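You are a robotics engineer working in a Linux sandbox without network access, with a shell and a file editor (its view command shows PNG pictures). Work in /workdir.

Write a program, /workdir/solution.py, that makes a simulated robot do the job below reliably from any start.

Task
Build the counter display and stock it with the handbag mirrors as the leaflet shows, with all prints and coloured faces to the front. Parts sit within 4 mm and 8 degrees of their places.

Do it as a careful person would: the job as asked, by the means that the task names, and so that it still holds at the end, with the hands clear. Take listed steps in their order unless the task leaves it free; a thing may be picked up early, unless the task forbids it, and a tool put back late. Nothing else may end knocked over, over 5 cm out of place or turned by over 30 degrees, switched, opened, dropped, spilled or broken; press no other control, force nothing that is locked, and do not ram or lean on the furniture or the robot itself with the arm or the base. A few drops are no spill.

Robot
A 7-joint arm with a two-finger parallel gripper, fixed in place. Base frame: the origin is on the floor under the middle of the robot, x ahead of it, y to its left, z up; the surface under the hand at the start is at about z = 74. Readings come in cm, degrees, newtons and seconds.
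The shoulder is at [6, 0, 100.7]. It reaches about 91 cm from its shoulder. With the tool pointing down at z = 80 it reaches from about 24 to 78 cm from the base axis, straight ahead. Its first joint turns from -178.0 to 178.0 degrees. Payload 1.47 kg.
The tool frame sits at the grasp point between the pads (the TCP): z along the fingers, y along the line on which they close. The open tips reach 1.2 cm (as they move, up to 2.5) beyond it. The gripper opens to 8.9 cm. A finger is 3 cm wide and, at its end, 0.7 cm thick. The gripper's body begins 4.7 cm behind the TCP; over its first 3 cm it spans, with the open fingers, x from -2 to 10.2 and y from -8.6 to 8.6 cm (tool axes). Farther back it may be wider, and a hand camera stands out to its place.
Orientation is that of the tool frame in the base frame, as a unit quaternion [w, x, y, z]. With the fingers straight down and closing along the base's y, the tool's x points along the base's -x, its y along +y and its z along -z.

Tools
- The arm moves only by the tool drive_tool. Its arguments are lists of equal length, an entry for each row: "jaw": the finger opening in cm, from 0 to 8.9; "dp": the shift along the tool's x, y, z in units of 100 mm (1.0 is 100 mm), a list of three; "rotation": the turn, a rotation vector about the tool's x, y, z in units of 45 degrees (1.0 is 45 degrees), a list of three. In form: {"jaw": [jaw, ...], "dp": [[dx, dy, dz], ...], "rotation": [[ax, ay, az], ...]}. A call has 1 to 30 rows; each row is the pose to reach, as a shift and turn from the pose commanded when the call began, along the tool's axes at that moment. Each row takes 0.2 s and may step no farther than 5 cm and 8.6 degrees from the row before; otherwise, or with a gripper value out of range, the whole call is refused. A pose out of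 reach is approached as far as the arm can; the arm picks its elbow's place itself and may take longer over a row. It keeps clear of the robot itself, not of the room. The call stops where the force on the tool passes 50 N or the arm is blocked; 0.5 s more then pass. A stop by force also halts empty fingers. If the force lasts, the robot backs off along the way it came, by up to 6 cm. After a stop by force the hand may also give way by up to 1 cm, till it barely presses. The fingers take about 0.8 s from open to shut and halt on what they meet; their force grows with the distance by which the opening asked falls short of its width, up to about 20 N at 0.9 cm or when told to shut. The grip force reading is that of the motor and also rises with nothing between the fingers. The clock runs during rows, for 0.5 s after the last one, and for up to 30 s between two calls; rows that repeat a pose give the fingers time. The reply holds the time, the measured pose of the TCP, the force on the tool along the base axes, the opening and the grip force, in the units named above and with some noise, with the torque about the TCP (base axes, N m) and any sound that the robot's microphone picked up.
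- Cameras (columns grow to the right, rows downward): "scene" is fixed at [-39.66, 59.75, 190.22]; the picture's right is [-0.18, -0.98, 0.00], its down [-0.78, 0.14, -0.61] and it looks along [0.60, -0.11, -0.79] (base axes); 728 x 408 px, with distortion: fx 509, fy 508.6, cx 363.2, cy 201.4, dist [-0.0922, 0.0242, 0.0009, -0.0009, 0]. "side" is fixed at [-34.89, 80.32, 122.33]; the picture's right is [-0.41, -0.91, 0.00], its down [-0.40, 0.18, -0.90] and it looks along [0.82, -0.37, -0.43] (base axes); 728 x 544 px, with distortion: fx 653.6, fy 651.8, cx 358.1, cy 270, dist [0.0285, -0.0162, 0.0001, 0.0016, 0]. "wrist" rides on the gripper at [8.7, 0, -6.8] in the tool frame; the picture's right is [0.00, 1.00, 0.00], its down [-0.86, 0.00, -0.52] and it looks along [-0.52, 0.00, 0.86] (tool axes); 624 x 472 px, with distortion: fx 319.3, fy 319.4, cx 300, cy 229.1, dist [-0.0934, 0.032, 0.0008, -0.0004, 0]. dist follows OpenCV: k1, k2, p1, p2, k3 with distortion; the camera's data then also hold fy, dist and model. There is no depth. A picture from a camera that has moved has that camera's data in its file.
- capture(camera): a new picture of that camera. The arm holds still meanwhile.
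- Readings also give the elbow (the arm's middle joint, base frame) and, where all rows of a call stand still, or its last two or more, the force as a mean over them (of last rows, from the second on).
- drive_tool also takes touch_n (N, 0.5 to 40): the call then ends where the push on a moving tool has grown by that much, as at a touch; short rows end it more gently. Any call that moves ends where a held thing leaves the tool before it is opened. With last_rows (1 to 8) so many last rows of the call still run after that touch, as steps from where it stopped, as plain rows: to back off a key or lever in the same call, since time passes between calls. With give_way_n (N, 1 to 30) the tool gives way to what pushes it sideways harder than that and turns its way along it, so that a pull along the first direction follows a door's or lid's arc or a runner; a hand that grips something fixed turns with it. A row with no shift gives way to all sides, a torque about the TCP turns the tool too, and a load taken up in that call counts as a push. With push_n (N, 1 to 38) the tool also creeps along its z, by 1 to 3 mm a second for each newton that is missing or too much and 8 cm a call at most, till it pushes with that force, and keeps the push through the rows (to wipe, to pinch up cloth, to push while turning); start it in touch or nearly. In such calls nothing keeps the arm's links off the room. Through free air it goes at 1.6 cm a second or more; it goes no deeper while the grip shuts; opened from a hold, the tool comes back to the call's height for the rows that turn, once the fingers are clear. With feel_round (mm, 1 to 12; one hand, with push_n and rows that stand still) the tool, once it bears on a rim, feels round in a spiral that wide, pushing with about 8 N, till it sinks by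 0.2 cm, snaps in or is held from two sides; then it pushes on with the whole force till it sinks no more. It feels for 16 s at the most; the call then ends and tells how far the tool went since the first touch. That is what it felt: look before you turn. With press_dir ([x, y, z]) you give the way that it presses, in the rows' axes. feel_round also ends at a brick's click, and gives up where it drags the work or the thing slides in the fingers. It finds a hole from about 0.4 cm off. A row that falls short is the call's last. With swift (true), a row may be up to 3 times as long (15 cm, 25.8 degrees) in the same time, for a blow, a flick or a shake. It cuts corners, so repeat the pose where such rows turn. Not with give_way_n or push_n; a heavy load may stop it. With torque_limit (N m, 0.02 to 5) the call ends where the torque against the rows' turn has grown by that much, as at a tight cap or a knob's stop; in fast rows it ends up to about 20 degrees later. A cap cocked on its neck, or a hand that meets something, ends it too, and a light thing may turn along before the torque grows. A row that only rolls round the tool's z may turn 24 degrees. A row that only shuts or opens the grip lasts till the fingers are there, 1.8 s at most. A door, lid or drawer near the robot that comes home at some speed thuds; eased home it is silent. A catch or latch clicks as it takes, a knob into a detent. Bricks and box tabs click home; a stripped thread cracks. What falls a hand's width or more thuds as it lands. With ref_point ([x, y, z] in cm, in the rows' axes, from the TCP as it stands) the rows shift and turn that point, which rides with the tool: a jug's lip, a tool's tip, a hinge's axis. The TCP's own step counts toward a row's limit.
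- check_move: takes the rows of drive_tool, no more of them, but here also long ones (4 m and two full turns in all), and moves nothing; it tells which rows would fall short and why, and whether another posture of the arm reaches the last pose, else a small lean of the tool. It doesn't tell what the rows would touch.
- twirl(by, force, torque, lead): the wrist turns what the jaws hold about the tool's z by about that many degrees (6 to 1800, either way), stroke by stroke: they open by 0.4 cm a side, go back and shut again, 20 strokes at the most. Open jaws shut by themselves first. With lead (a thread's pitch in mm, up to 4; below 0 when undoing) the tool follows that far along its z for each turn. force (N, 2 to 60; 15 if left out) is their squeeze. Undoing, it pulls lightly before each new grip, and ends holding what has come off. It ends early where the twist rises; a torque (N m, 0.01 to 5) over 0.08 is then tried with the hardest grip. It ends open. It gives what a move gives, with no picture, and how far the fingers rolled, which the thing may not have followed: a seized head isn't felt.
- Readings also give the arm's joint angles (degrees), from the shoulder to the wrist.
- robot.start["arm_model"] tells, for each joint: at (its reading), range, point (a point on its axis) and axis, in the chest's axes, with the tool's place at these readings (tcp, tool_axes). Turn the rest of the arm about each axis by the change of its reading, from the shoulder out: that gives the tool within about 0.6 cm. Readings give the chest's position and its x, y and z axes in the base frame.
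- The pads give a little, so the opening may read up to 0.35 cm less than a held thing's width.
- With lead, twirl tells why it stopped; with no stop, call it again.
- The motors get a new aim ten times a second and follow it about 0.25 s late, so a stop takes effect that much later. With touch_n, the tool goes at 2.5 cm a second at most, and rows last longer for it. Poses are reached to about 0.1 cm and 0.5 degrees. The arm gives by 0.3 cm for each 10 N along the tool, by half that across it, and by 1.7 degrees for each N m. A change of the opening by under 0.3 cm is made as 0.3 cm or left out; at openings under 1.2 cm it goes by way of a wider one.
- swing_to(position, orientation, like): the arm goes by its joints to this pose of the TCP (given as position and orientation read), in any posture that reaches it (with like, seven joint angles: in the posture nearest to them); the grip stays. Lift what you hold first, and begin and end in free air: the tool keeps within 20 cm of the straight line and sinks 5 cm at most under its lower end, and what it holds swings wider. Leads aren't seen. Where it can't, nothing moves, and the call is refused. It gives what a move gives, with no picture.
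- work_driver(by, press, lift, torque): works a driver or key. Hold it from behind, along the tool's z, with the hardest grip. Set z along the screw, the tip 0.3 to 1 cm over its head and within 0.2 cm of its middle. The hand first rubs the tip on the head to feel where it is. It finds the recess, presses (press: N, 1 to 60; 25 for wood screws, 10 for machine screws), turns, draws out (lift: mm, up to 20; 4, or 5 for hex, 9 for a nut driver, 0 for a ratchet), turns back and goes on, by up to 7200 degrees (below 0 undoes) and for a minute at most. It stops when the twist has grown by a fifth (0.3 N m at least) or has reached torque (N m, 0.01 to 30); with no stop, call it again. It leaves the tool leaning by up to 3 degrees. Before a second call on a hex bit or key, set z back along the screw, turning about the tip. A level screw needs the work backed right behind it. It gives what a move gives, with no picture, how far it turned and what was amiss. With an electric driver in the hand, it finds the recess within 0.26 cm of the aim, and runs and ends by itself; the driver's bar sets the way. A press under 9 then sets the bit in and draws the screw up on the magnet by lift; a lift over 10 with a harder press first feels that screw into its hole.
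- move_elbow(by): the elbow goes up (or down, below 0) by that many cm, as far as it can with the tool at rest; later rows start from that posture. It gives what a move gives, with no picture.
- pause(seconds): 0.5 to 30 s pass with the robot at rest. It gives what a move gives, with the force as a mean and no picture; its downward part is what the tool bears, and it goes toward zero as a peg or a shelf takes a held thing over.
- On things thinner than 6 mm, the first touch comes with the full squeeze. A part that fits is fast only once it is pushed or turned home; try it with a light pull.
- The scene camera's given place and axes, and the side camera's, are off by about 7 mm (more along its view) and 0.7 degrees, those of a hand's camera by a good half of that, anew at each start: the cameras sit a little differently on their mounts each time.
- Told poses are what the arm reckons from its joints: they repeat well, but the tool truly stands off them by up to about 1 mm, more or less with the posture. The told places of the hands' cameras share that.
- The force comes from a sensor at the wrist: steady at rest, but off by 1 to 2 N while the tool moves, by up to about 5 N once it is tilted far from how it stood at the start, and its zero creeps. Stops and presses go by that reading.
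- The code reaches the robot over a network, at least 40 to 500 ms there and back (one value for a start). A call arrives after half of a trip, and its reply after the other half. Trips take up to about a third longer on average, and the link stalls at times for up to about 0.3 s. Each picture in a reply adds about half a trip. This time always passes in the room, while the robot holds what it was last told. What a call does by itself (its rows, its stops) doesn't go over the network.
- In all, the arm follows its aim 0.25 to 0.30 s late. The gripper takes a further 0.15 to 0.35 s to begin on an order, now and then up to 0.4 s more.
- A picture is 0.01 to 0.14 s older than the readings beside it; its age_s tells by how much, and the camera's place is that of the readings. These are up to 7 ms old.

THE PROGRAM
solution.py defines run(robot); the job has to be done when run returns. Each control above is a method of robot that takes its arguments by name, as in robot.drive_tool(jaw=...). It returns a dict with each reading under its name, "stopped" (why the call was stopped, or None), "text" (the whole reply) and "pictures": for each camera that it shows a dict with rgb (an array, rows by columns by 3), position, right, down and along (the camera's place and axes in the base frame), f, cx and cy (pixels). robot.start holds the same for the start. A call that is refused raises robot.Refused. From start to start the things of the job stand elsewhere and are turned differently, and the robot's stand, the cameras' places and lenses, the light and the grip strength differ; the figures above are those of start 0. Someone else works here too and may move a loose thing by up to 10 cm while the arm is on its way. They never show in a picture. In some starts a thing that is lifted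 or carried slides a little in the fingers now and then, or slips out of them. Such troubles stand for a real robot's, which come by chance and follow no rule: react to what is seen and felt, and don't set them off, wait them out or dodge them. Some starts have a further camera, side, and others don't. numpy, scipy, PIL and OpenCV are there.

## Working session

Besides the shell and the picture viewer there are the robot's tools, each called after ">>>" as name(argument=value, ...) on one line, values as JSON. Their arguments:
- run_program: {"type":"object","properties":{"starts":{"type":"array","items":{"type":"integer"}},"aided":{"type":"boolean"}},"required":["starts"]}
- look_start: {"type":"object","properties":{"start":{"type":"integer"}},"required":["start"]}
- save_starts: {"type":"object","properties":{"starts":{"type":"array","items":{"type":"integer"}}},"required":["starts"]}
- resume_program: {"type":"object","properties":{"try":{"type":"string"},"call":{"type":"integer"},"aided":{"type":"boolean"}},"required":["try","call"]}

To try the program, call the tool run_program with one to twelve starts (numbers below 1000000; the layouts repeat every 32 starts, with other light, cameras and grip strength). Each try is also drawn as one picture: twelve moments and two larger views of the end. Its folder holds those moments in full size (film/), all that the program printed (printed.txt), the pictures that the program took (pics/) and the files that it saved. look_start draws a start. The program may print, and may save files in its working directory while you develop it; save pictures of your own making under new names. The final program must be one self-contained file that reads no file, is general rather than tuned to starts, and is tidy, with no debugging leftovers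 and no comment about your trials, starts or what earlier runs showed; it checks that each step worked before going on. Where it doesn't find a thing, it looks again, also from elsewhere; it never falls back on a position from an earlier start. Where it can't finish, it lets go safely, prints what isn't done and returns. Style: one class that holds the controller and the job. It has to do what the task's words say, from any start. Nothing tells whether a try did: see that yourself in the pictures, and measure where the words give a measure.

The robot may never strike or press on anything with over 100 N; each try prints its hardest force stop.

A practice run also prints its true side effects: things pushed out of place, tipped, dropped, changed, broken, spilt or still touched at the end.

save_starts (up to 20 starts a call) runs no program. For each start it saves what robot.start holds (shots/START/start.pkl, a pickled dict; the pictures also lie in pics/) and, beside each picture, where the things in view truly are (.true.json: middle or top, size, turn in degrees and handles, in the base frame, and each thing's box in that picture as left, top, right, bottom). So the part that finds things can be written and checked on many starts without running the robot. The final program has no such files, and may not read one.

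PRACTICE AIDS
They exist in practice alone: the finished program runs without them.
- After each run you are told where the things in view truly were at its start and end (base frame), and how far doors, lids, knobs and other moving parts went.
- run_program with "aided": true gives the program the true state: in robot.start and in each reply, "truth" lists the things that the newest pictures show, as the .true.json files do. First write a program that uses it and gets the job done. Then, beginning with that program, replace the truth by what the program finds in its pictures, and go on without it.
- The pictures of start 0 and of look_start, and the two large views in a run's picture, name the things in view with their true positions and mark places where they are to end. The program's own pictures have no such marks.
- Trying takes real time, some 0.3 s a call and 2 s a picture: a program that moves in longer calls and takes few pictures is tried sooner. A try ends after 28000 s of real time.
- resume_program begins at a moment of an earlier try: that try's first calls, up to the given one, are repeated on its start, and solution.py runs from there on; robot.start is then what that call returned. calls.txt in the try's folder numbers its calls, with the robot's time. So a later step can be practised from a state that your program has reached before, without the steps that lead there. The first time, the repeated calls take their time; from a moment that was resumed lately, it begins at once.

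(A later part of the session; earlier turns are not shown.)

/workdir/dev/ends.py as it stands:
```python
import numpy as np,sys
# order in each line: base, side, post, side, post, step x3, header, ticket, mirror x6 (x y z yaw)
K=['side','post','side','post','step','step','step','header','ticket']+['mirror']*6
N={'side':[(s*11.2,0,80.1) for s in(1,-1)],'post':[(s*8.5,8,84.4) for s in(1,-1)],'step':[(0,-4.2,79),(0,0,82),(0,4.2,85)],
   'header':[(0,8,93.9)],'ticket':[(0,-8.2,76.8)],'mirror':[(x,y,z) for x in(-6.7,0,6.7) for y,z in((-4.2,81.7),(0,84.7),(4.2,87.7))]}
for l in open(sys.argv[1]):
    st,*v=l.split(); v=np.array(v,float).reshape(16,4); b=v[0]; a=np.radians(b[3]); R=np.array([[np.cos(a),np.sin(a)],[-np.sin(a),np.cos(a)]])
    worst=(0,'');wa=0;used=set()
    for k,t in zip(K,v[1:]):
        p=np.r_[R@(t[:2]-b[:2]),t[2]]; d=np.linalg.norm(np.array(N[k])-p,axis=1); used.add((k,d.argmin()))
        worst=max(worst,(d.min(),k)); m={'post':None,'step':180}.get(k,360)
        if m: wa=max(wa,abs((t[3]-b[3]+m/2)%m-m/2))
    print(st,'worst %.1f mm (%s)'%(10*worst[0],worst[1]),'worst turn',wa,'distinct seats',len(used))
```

```bash
cd /workdir && cat > tmp/e72.txt <<'EOF'
334 50.9 -1.0 75 -15 61.7 -4.0 80.1 -15 44.7 8.8 84.4 -105 40.1 1.8 80.1 -15 61.2 4.5 84.4 -15 52.1 2.9 85 -15 49.8 -5.2 79 165 50.9 -1.2 82 165 53.0 6.6 93.9 -15 48.8 -9.0 76.8 -15 57.4 -2.9 84.7 -16 58.6 1.1 87.7 -15 45.6 4.6 87.7 -16 49.8 -5.2 81.7 -14 50.9 -1.2 84.7 -15 43.3 -3.5 81.7 -15
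335 51.6 2.8 75 5 62.8 3.8 80.1 5 42.4 9.9 84.4 -90 40.5 1.7 80.1 6 59.3 11.5 84.4 6 51.3 6.9 85 -175 52.1 -1.5 79 -174 51.7 2.7 82 -175 50.9 10.6 93.9 5 52.4 -5.4 76.8 5 51.3 6.8 87.7 5 57.9 7.5 87.7 4 44.6 6.2 87.7 6 45.0 2.0 84.7 5 51.6 2.7 84.7 6 58.3 3.3 84.7 6
336 41.1 2.3 75 0 52.3 2.3 80.1 0 49.7 10.3 84.4 150 29.9 2.4 80.1 0 32.7 10.4 84.4 149 41.1 6.6 85 180 41.1 2.4 82 180 41.1 -1.8 79 180 41.2 10.4 93.9 0 41.2 -5.9 76.8 0 41.2 6.6 87.7 0 34.5 2.5 84.7 0 34.5 6.7 87.7 0 47.9 6.7 87.7 0 41.2 2.5 84.7 0 47.9 2.5 84.7 0
337 53.5 34.0 75 -137 45.3 26.5 80.1 -137 65.2 34.0 84.4 163 61.7 41.7 80.1 -137 52.7 22.4 84.4 73 50.6 37.1 79 43 53.6 34.1 82 -137 56.3 31.1 85 43 58.9 28.1 93.9 -137 47.9 40.0 76.8 -137 56.3 31.1 87.7 -137 51.4 26.5 87.7 -137 61.2 35.6 87.7 -137 58.5 38.7 84.7 -137 53.5 34.1 84.7 -138 48.7 29.5 84.7 -137
338 47.8 35.5 75 -43 39.7 43.2 80.1 -43 47.1 47.2 84.5 136 55.9 27.8 80.1 -43 59.5 35.5 84.4 17 50.8 38.5 85 136 45.0 32.5 79 -43 47.9 35.6 82 136 53.3 41.4 93.9 -44 42.2 29.5 76.8 -44 40.1 37.1 81.7 -43 45.0 32.5 81.7 -44 49.9 27.8 81.7 -44 43.1 40.1 84.7 -44 47.9 35.5 84.7 -43 52.8 30.9 84.7 -43
339 43.2 37.8 75 -37 52.0 31.0 80.1 -37 41.2 49.3 84.4 -7 34.2 44.7 80.1 -37 54.8 39.0 84.5 143 40.7 34.6 79 143 43.2 37.9 82 -37 45.7 41.2 85 143 48.0 44.2 93.9 -37 38.1 31.3 76.8 -37 45.7 41.3 87.7 -37 51.0 37.3 87.7 -37 40.3 45.3 87.7 -38 37.8 42.0 84.7 -38 43.1 38.0 84.7 -38 48.5 33.9 84.7 -37
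340 43.2 -1.0 75 88 43.6 10.2 80.1 88 34.9 -9.2 84.5 -2 42.8 -12.2 80.1 88 35.5 7.7 84.4 28 39.0 -0.9 85 88 47.3 -1.2 79 88 43.2 -1.0 82 88 35.2 -0.8 93.9 88 51.4 -1.4 76.8 88 38.9 -0.9 87.7 88 39.1 5.7 87.7 88 38.8 -7.6 87.7 88 42.9 -7.8 84.7 88 43.2 -1.0 84.7 88 47.1 -7.9 81.7 88
341 49.8 0.7 75 -29 59.7 -4.6 80.1 -28 46.1 11.8 84.4 -119 40.0 6.1 80.1 -28 61.1 3.7 84.4 -29 51.9 4.4 85 152 49.9 0.7 82 -29 47.8 -2.9 79 -29 53.6 7.7 93.9 -29 45.9 -6.5 76.8 -28 55.8 -2.5 84.7 -28 57.8 1.3 87.7 -28 49.9 0.6 84.7 -28 44.0 4.0 84.7 -29 53.7 -6.2 81.7 -29 51.9 4.4 87.7 -28
342 50.6 11.6 75 -6 61.8 10.4 80.1 -6 42.9 20.4 84.4 54 39.5 12.8 80.1 -6 59.9 18.7 84.4 -36 50.2 7.5 79 174 50.7 11.7 82 -6 51.0 15.8 85 174 51.3 19.6 93.9 -6 49.8 3.4 76.8 -6 43.5 8.1 81.7 -6 50.2 7.5 81.7 -6 44.4 16.5 87.7 -6 44.0 12.4 84.7 -6 56.8 6.8 81.7 -6 57.3 11.0 84.7 -6
343 45.7 5.3 75 -10 56.7 3.2 80.1 -10 38.8 14.6 84.4 -101 34.7 7.3 80.1 -10 55.5 11.6 84.4 -41 46.4 9.3 85 -10 45.6 5.2 82 -10 44.9 1.0 79 -10 47.2 13.0 93.9 -10 44.2 -2.8 76.8 -11 52.3 3.9 84.7 -11 39.1 6.3 84.7 -10 45.7 5.1 84.7 -10 44.9 1.0 81.7 -10 51.5 -0.2 81.7 -10 38.3 2.2 81.7 -11
344 43.5 44.7 75 55 50.0 53.9 80.1 55 32.1 42.4 84.4 25 37.1 35.6 80.1 55 41.8 56.3 84.4 55 47.1 42.3 79 55 43.6 44.7 82 55 40.2 47.2 85 -125 37.0 49.4 93.9 55 50.3 40.1 76.8 55 40.3 47.2 87.7 55 44.2 52.7 87.7 55 36.5 41.7 87.7 55 39.9 39.3 84.7 55 43.7 44.8 84.7 55 47.6 50.2 84.7 55
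345 44.3 33.6 75 30 54.0 39.3 80.1 30 32.9 36.3 84.4 -60 34.6 28.1 80.1 30 47.6 44.8 84.4 0 46.3 30.1 79 -150 42.2 37.3 85 30 44.3 33.7 82 30 40.3 40.6 93.9 30 48.3 26.5 76.8 30 42.2 37.4 87.7 30 48.0 40.7 87.7 30 36.3 34.1 87.7 30 38.4 30.4 84.7 30 44.3 33.7 84.7 29 40.6 26.7 81.7 30
EOF
python3 dev/ends.py tmp/e72.txt; cat dev/last.py; python3 dev/last.py 072 "334 335 336 337 338 339 340 341 342 343 344 345" "[-5]" 3 0.65; cmp solution.py dev/core_072.py && echo same
```

```text
334 worst 2.6 mm (mirror) worst turn 1.0 distinct seats 15
335 worst 2.3 mm (mirror) worst turn 1.0 distinct seats 15
336 worst 2.2 mm (mirror) worst turn 0 distinct seats 15
337 worst 1.8 mm (step) worst turn 1.0 distinct seats 15
338 worst 2.0 mm (mirror) worst turn 1.0 distinct seats 15
339 worst 2.2 mm (mirror) worst turn 1.0 distinct seats 15
340 worst 2.0 mm (mirror) worst turn 0 distinct seats 15
341 worst 2.0 mm (mirror) worst turn 1.0 distinct seats 15
342 worst 1.4 mm (header) worst turn 0 distinct seats 15
343 worst 2.4 mm (mirror) worst turn 1.0 distinct seats 15
344 worst 3.1 mm (mirror) worst turn 0 distinct seats 15
345 worst 2.3 mm (mirror) worst turn 1.0 distinct seats 15
import sys,glob,cv2,numpy as np
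ims=[]
for st in sys.argv[2].split():
    d=glob.glob(f'/workdir/runs/{sys.argv[1]}_start{st}')[0]
    fs=sorted(glob.glob(d+'/pics/*_wrist.png'),key=lambda f:int(f.split('/')[-1].split('_')[0]))
    for k in eval(sys.argv[3]):
        im=cv2.imread(fs[k]); im=(255*(im/255.)**.8).astype('u1'); cv2.putText(im,st+' '+fs[k].split('/')[-1][:3],(5,20),0,.7,(0,0,255),2)
        sc=float(sys.argv[5]) if len(sys.argv)>5 else 1
        ims.append(cv2.resize(im,None,fx=sc,fy=sc,interpolation=cv2.INTER_AREA))
c=int(sys.argv[4])
while len(ims)%c: ims.append(0*ims[0])
cv2.imwrite('/workdir/tmp/a.png',np.vstack([np.hstack(ims[i:i+c]) for i in range(0,len(ims),c)]))
same
```

View /workdir/tmp/a.png

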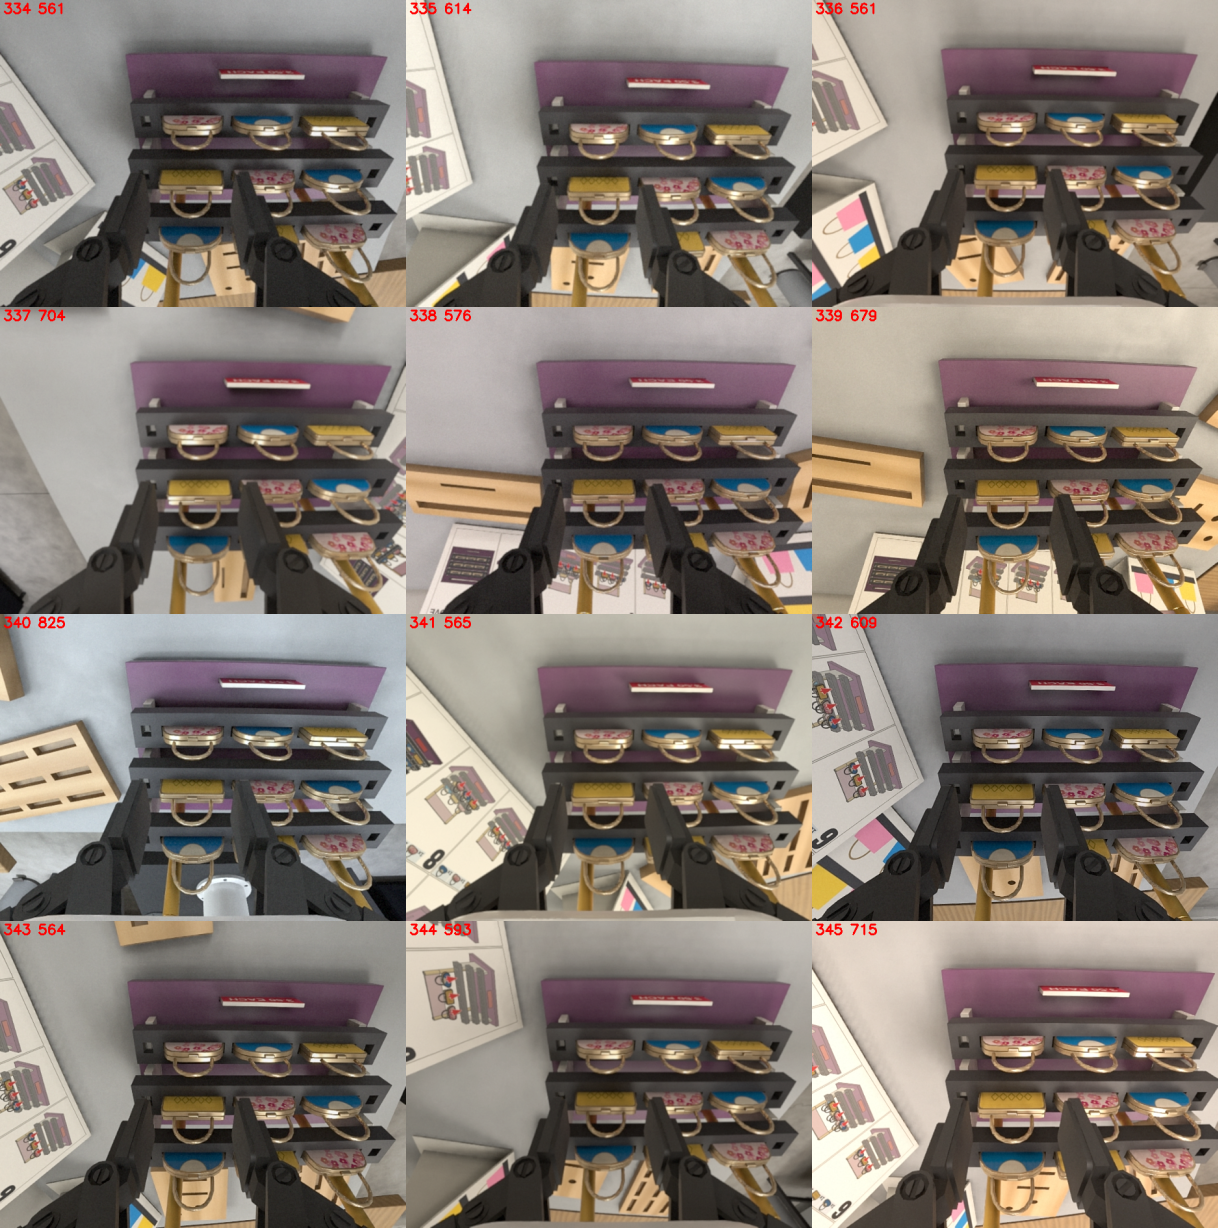

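```bash
cd /workdir && python3 dev/last.py 072 "340" "[-6,-5,-4,-3,-2,-1]" 3 0.65
```

```text
(no output)
```

View /workdir/tmp/a.png

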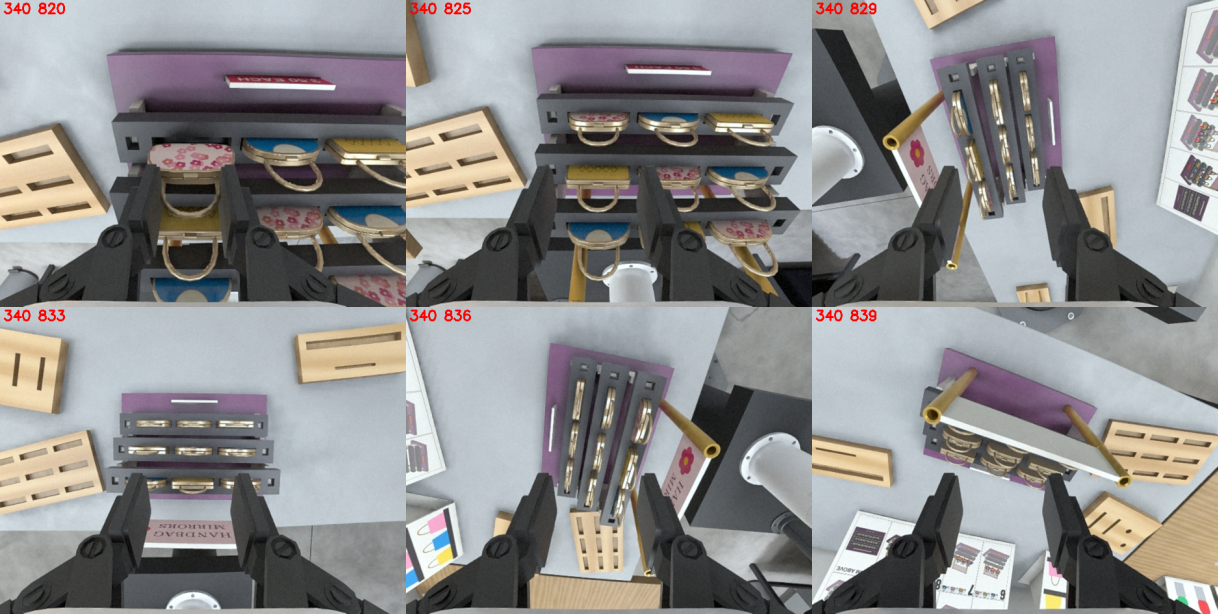

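```bash
cd /workdir && python3 dev/last.py 072 "334 335 336 337 338 339 340 341 342 343 344 345" "[-3,-1]" 4 0.62; cat runs/072_start3*/printed.txt | grep -c slipped; grep -l slipped runs/072_start3*/printed.txt | wc -l; sed -n 1,30p solution.py; tail -20 solution.py
```

```text
14
6
"""Build the counter display and stock it with the handbag mirrors.

Lengths are in cm and poses are 4 x 4 matrices. Every thing has a model: sampled edges that
are fitted to the pictures, and boxes for occlusion and collision tests. A model's z is up and
its front (print, coloured face, low step) looks along its -y.
"""
from collections import Counter
from contextlib import suppress
from functools import lru_cache
from itertools import product
from types import SimpleNamespace

import cv2
import numpy as np
from scipy.spatial import cKDTree
from scipy.spatial.transform import Rotation

DEG = np.pi / 180


# ---------------------------------------------------------------- poses and boxes

def twist(d):
    """Pose from a shift and a rotation vector."""
    pose = np.eye(4)
    pose[:3, :3] = cv2.Rodrigues(np.array(d[3:], float))[0]
    pose[:3, 3] = d[:3]
    return pose


    def withdraw(self):
        """Take the hand up and away from the work."""
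        try:
            self.rise()
            self.travel(frame(self.shoulder[0] + 32, 0, self.table + 42) @ downward(180))
        except (Trouble, self.robot.Refused) as trouble:
            print(f"Withdrawing: {trouble}.")

    def run(self):
        if self.survey():
            self.list_seats()
            self.work_through([stage for stage in self.stages if stage[0].kind not in MIRRORS])
            self.work_through(self.stages)
        self.withdraw()
        undone = [seat.name for seat in self.seats if seat.part is None] if self.seats else ["the whole display"]
        print(f"Not done: {', '.join(undone)}." if undone else "The display is built and stocked.")


def run(robot):
    DisplayBuilder(robot).run()
```

View /workdir/tmp/a.png

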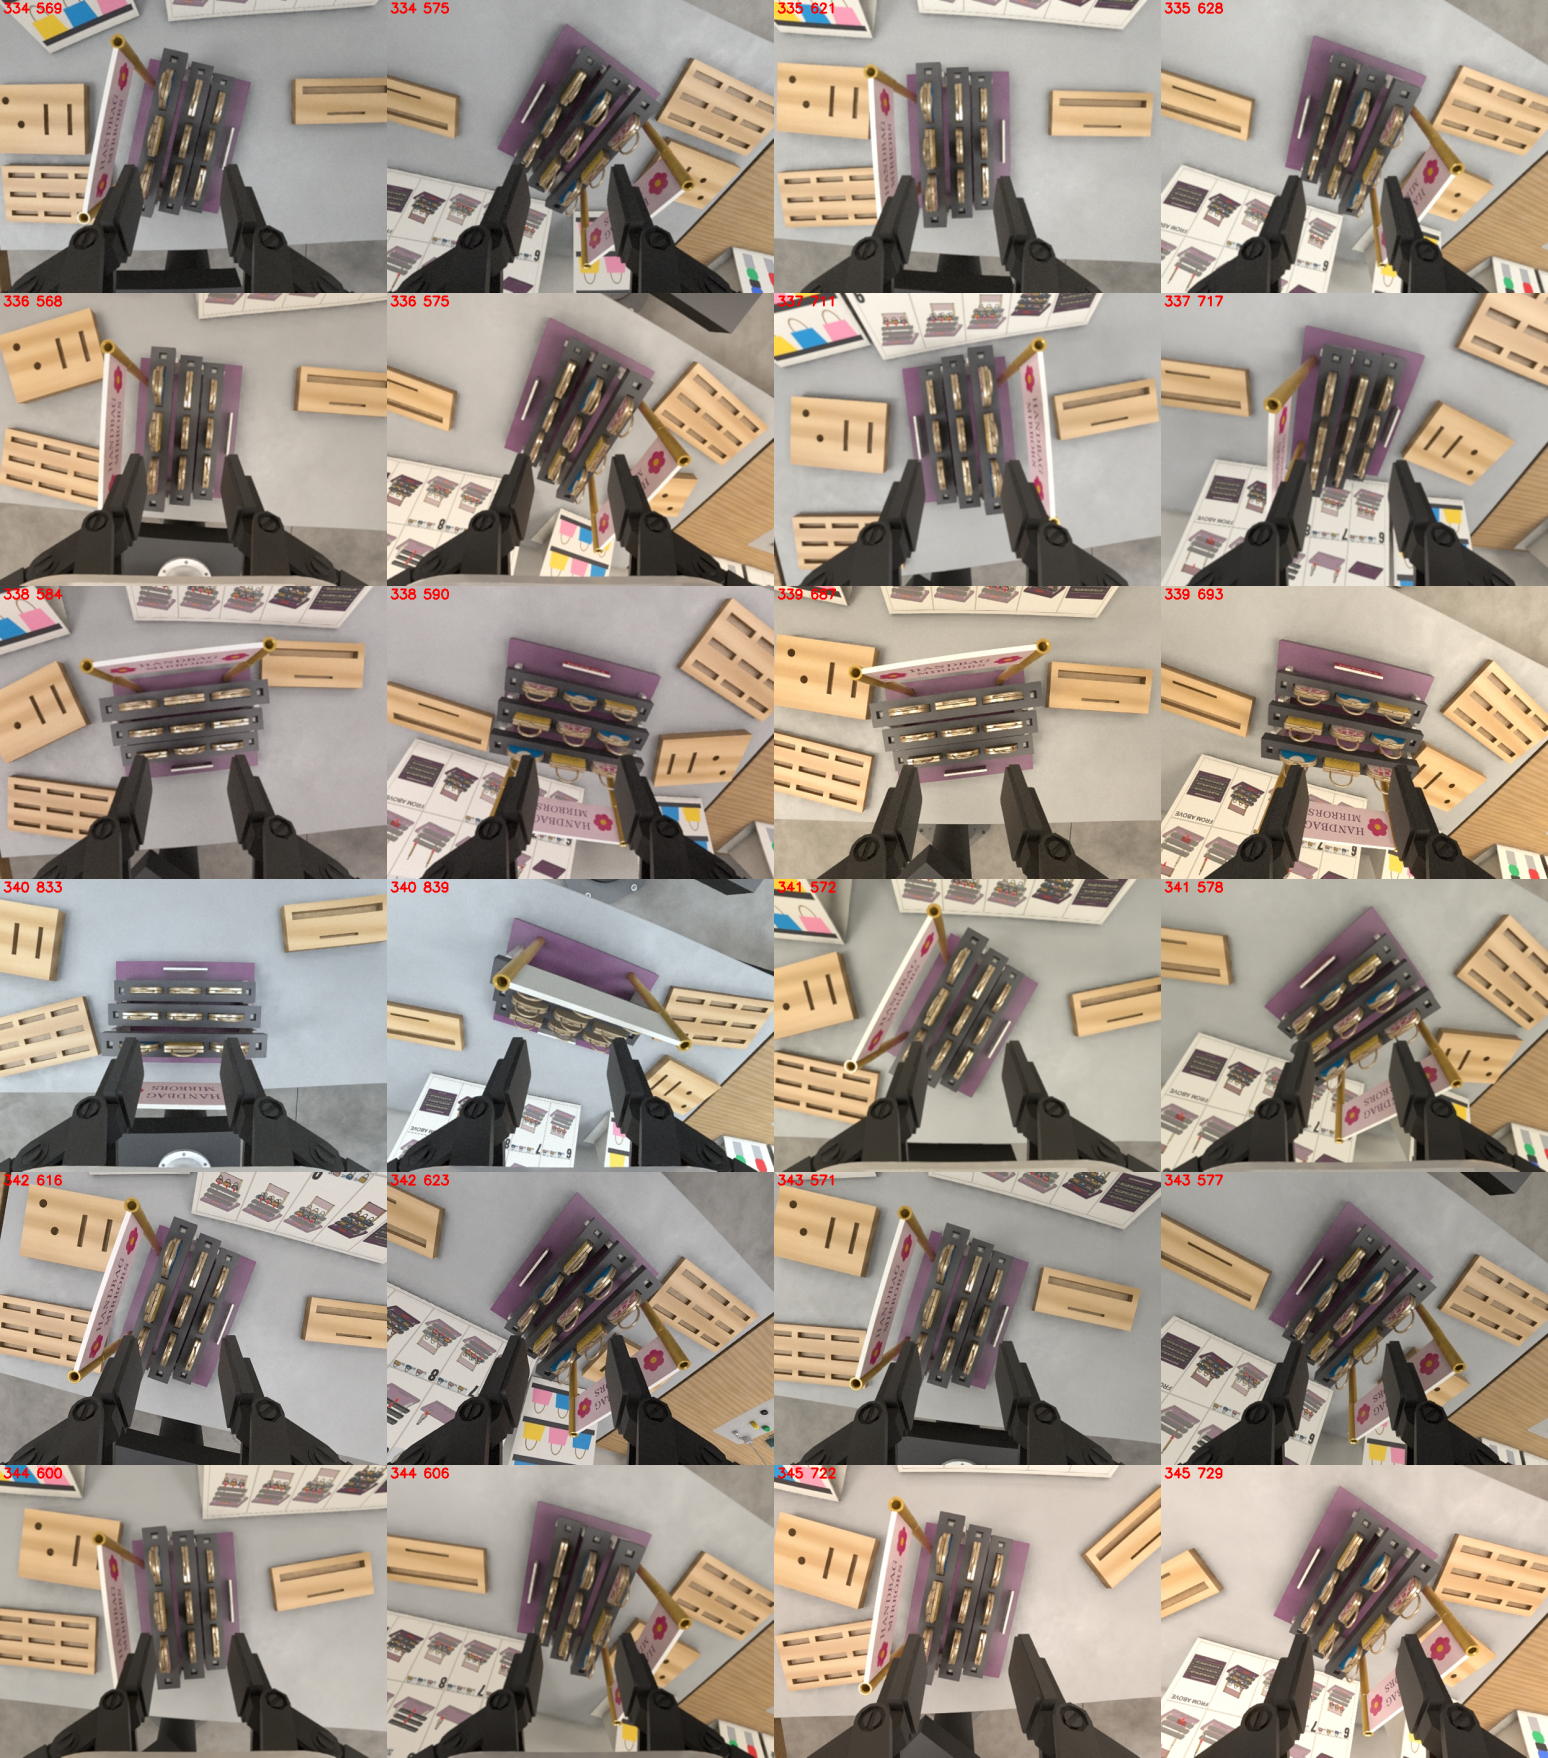

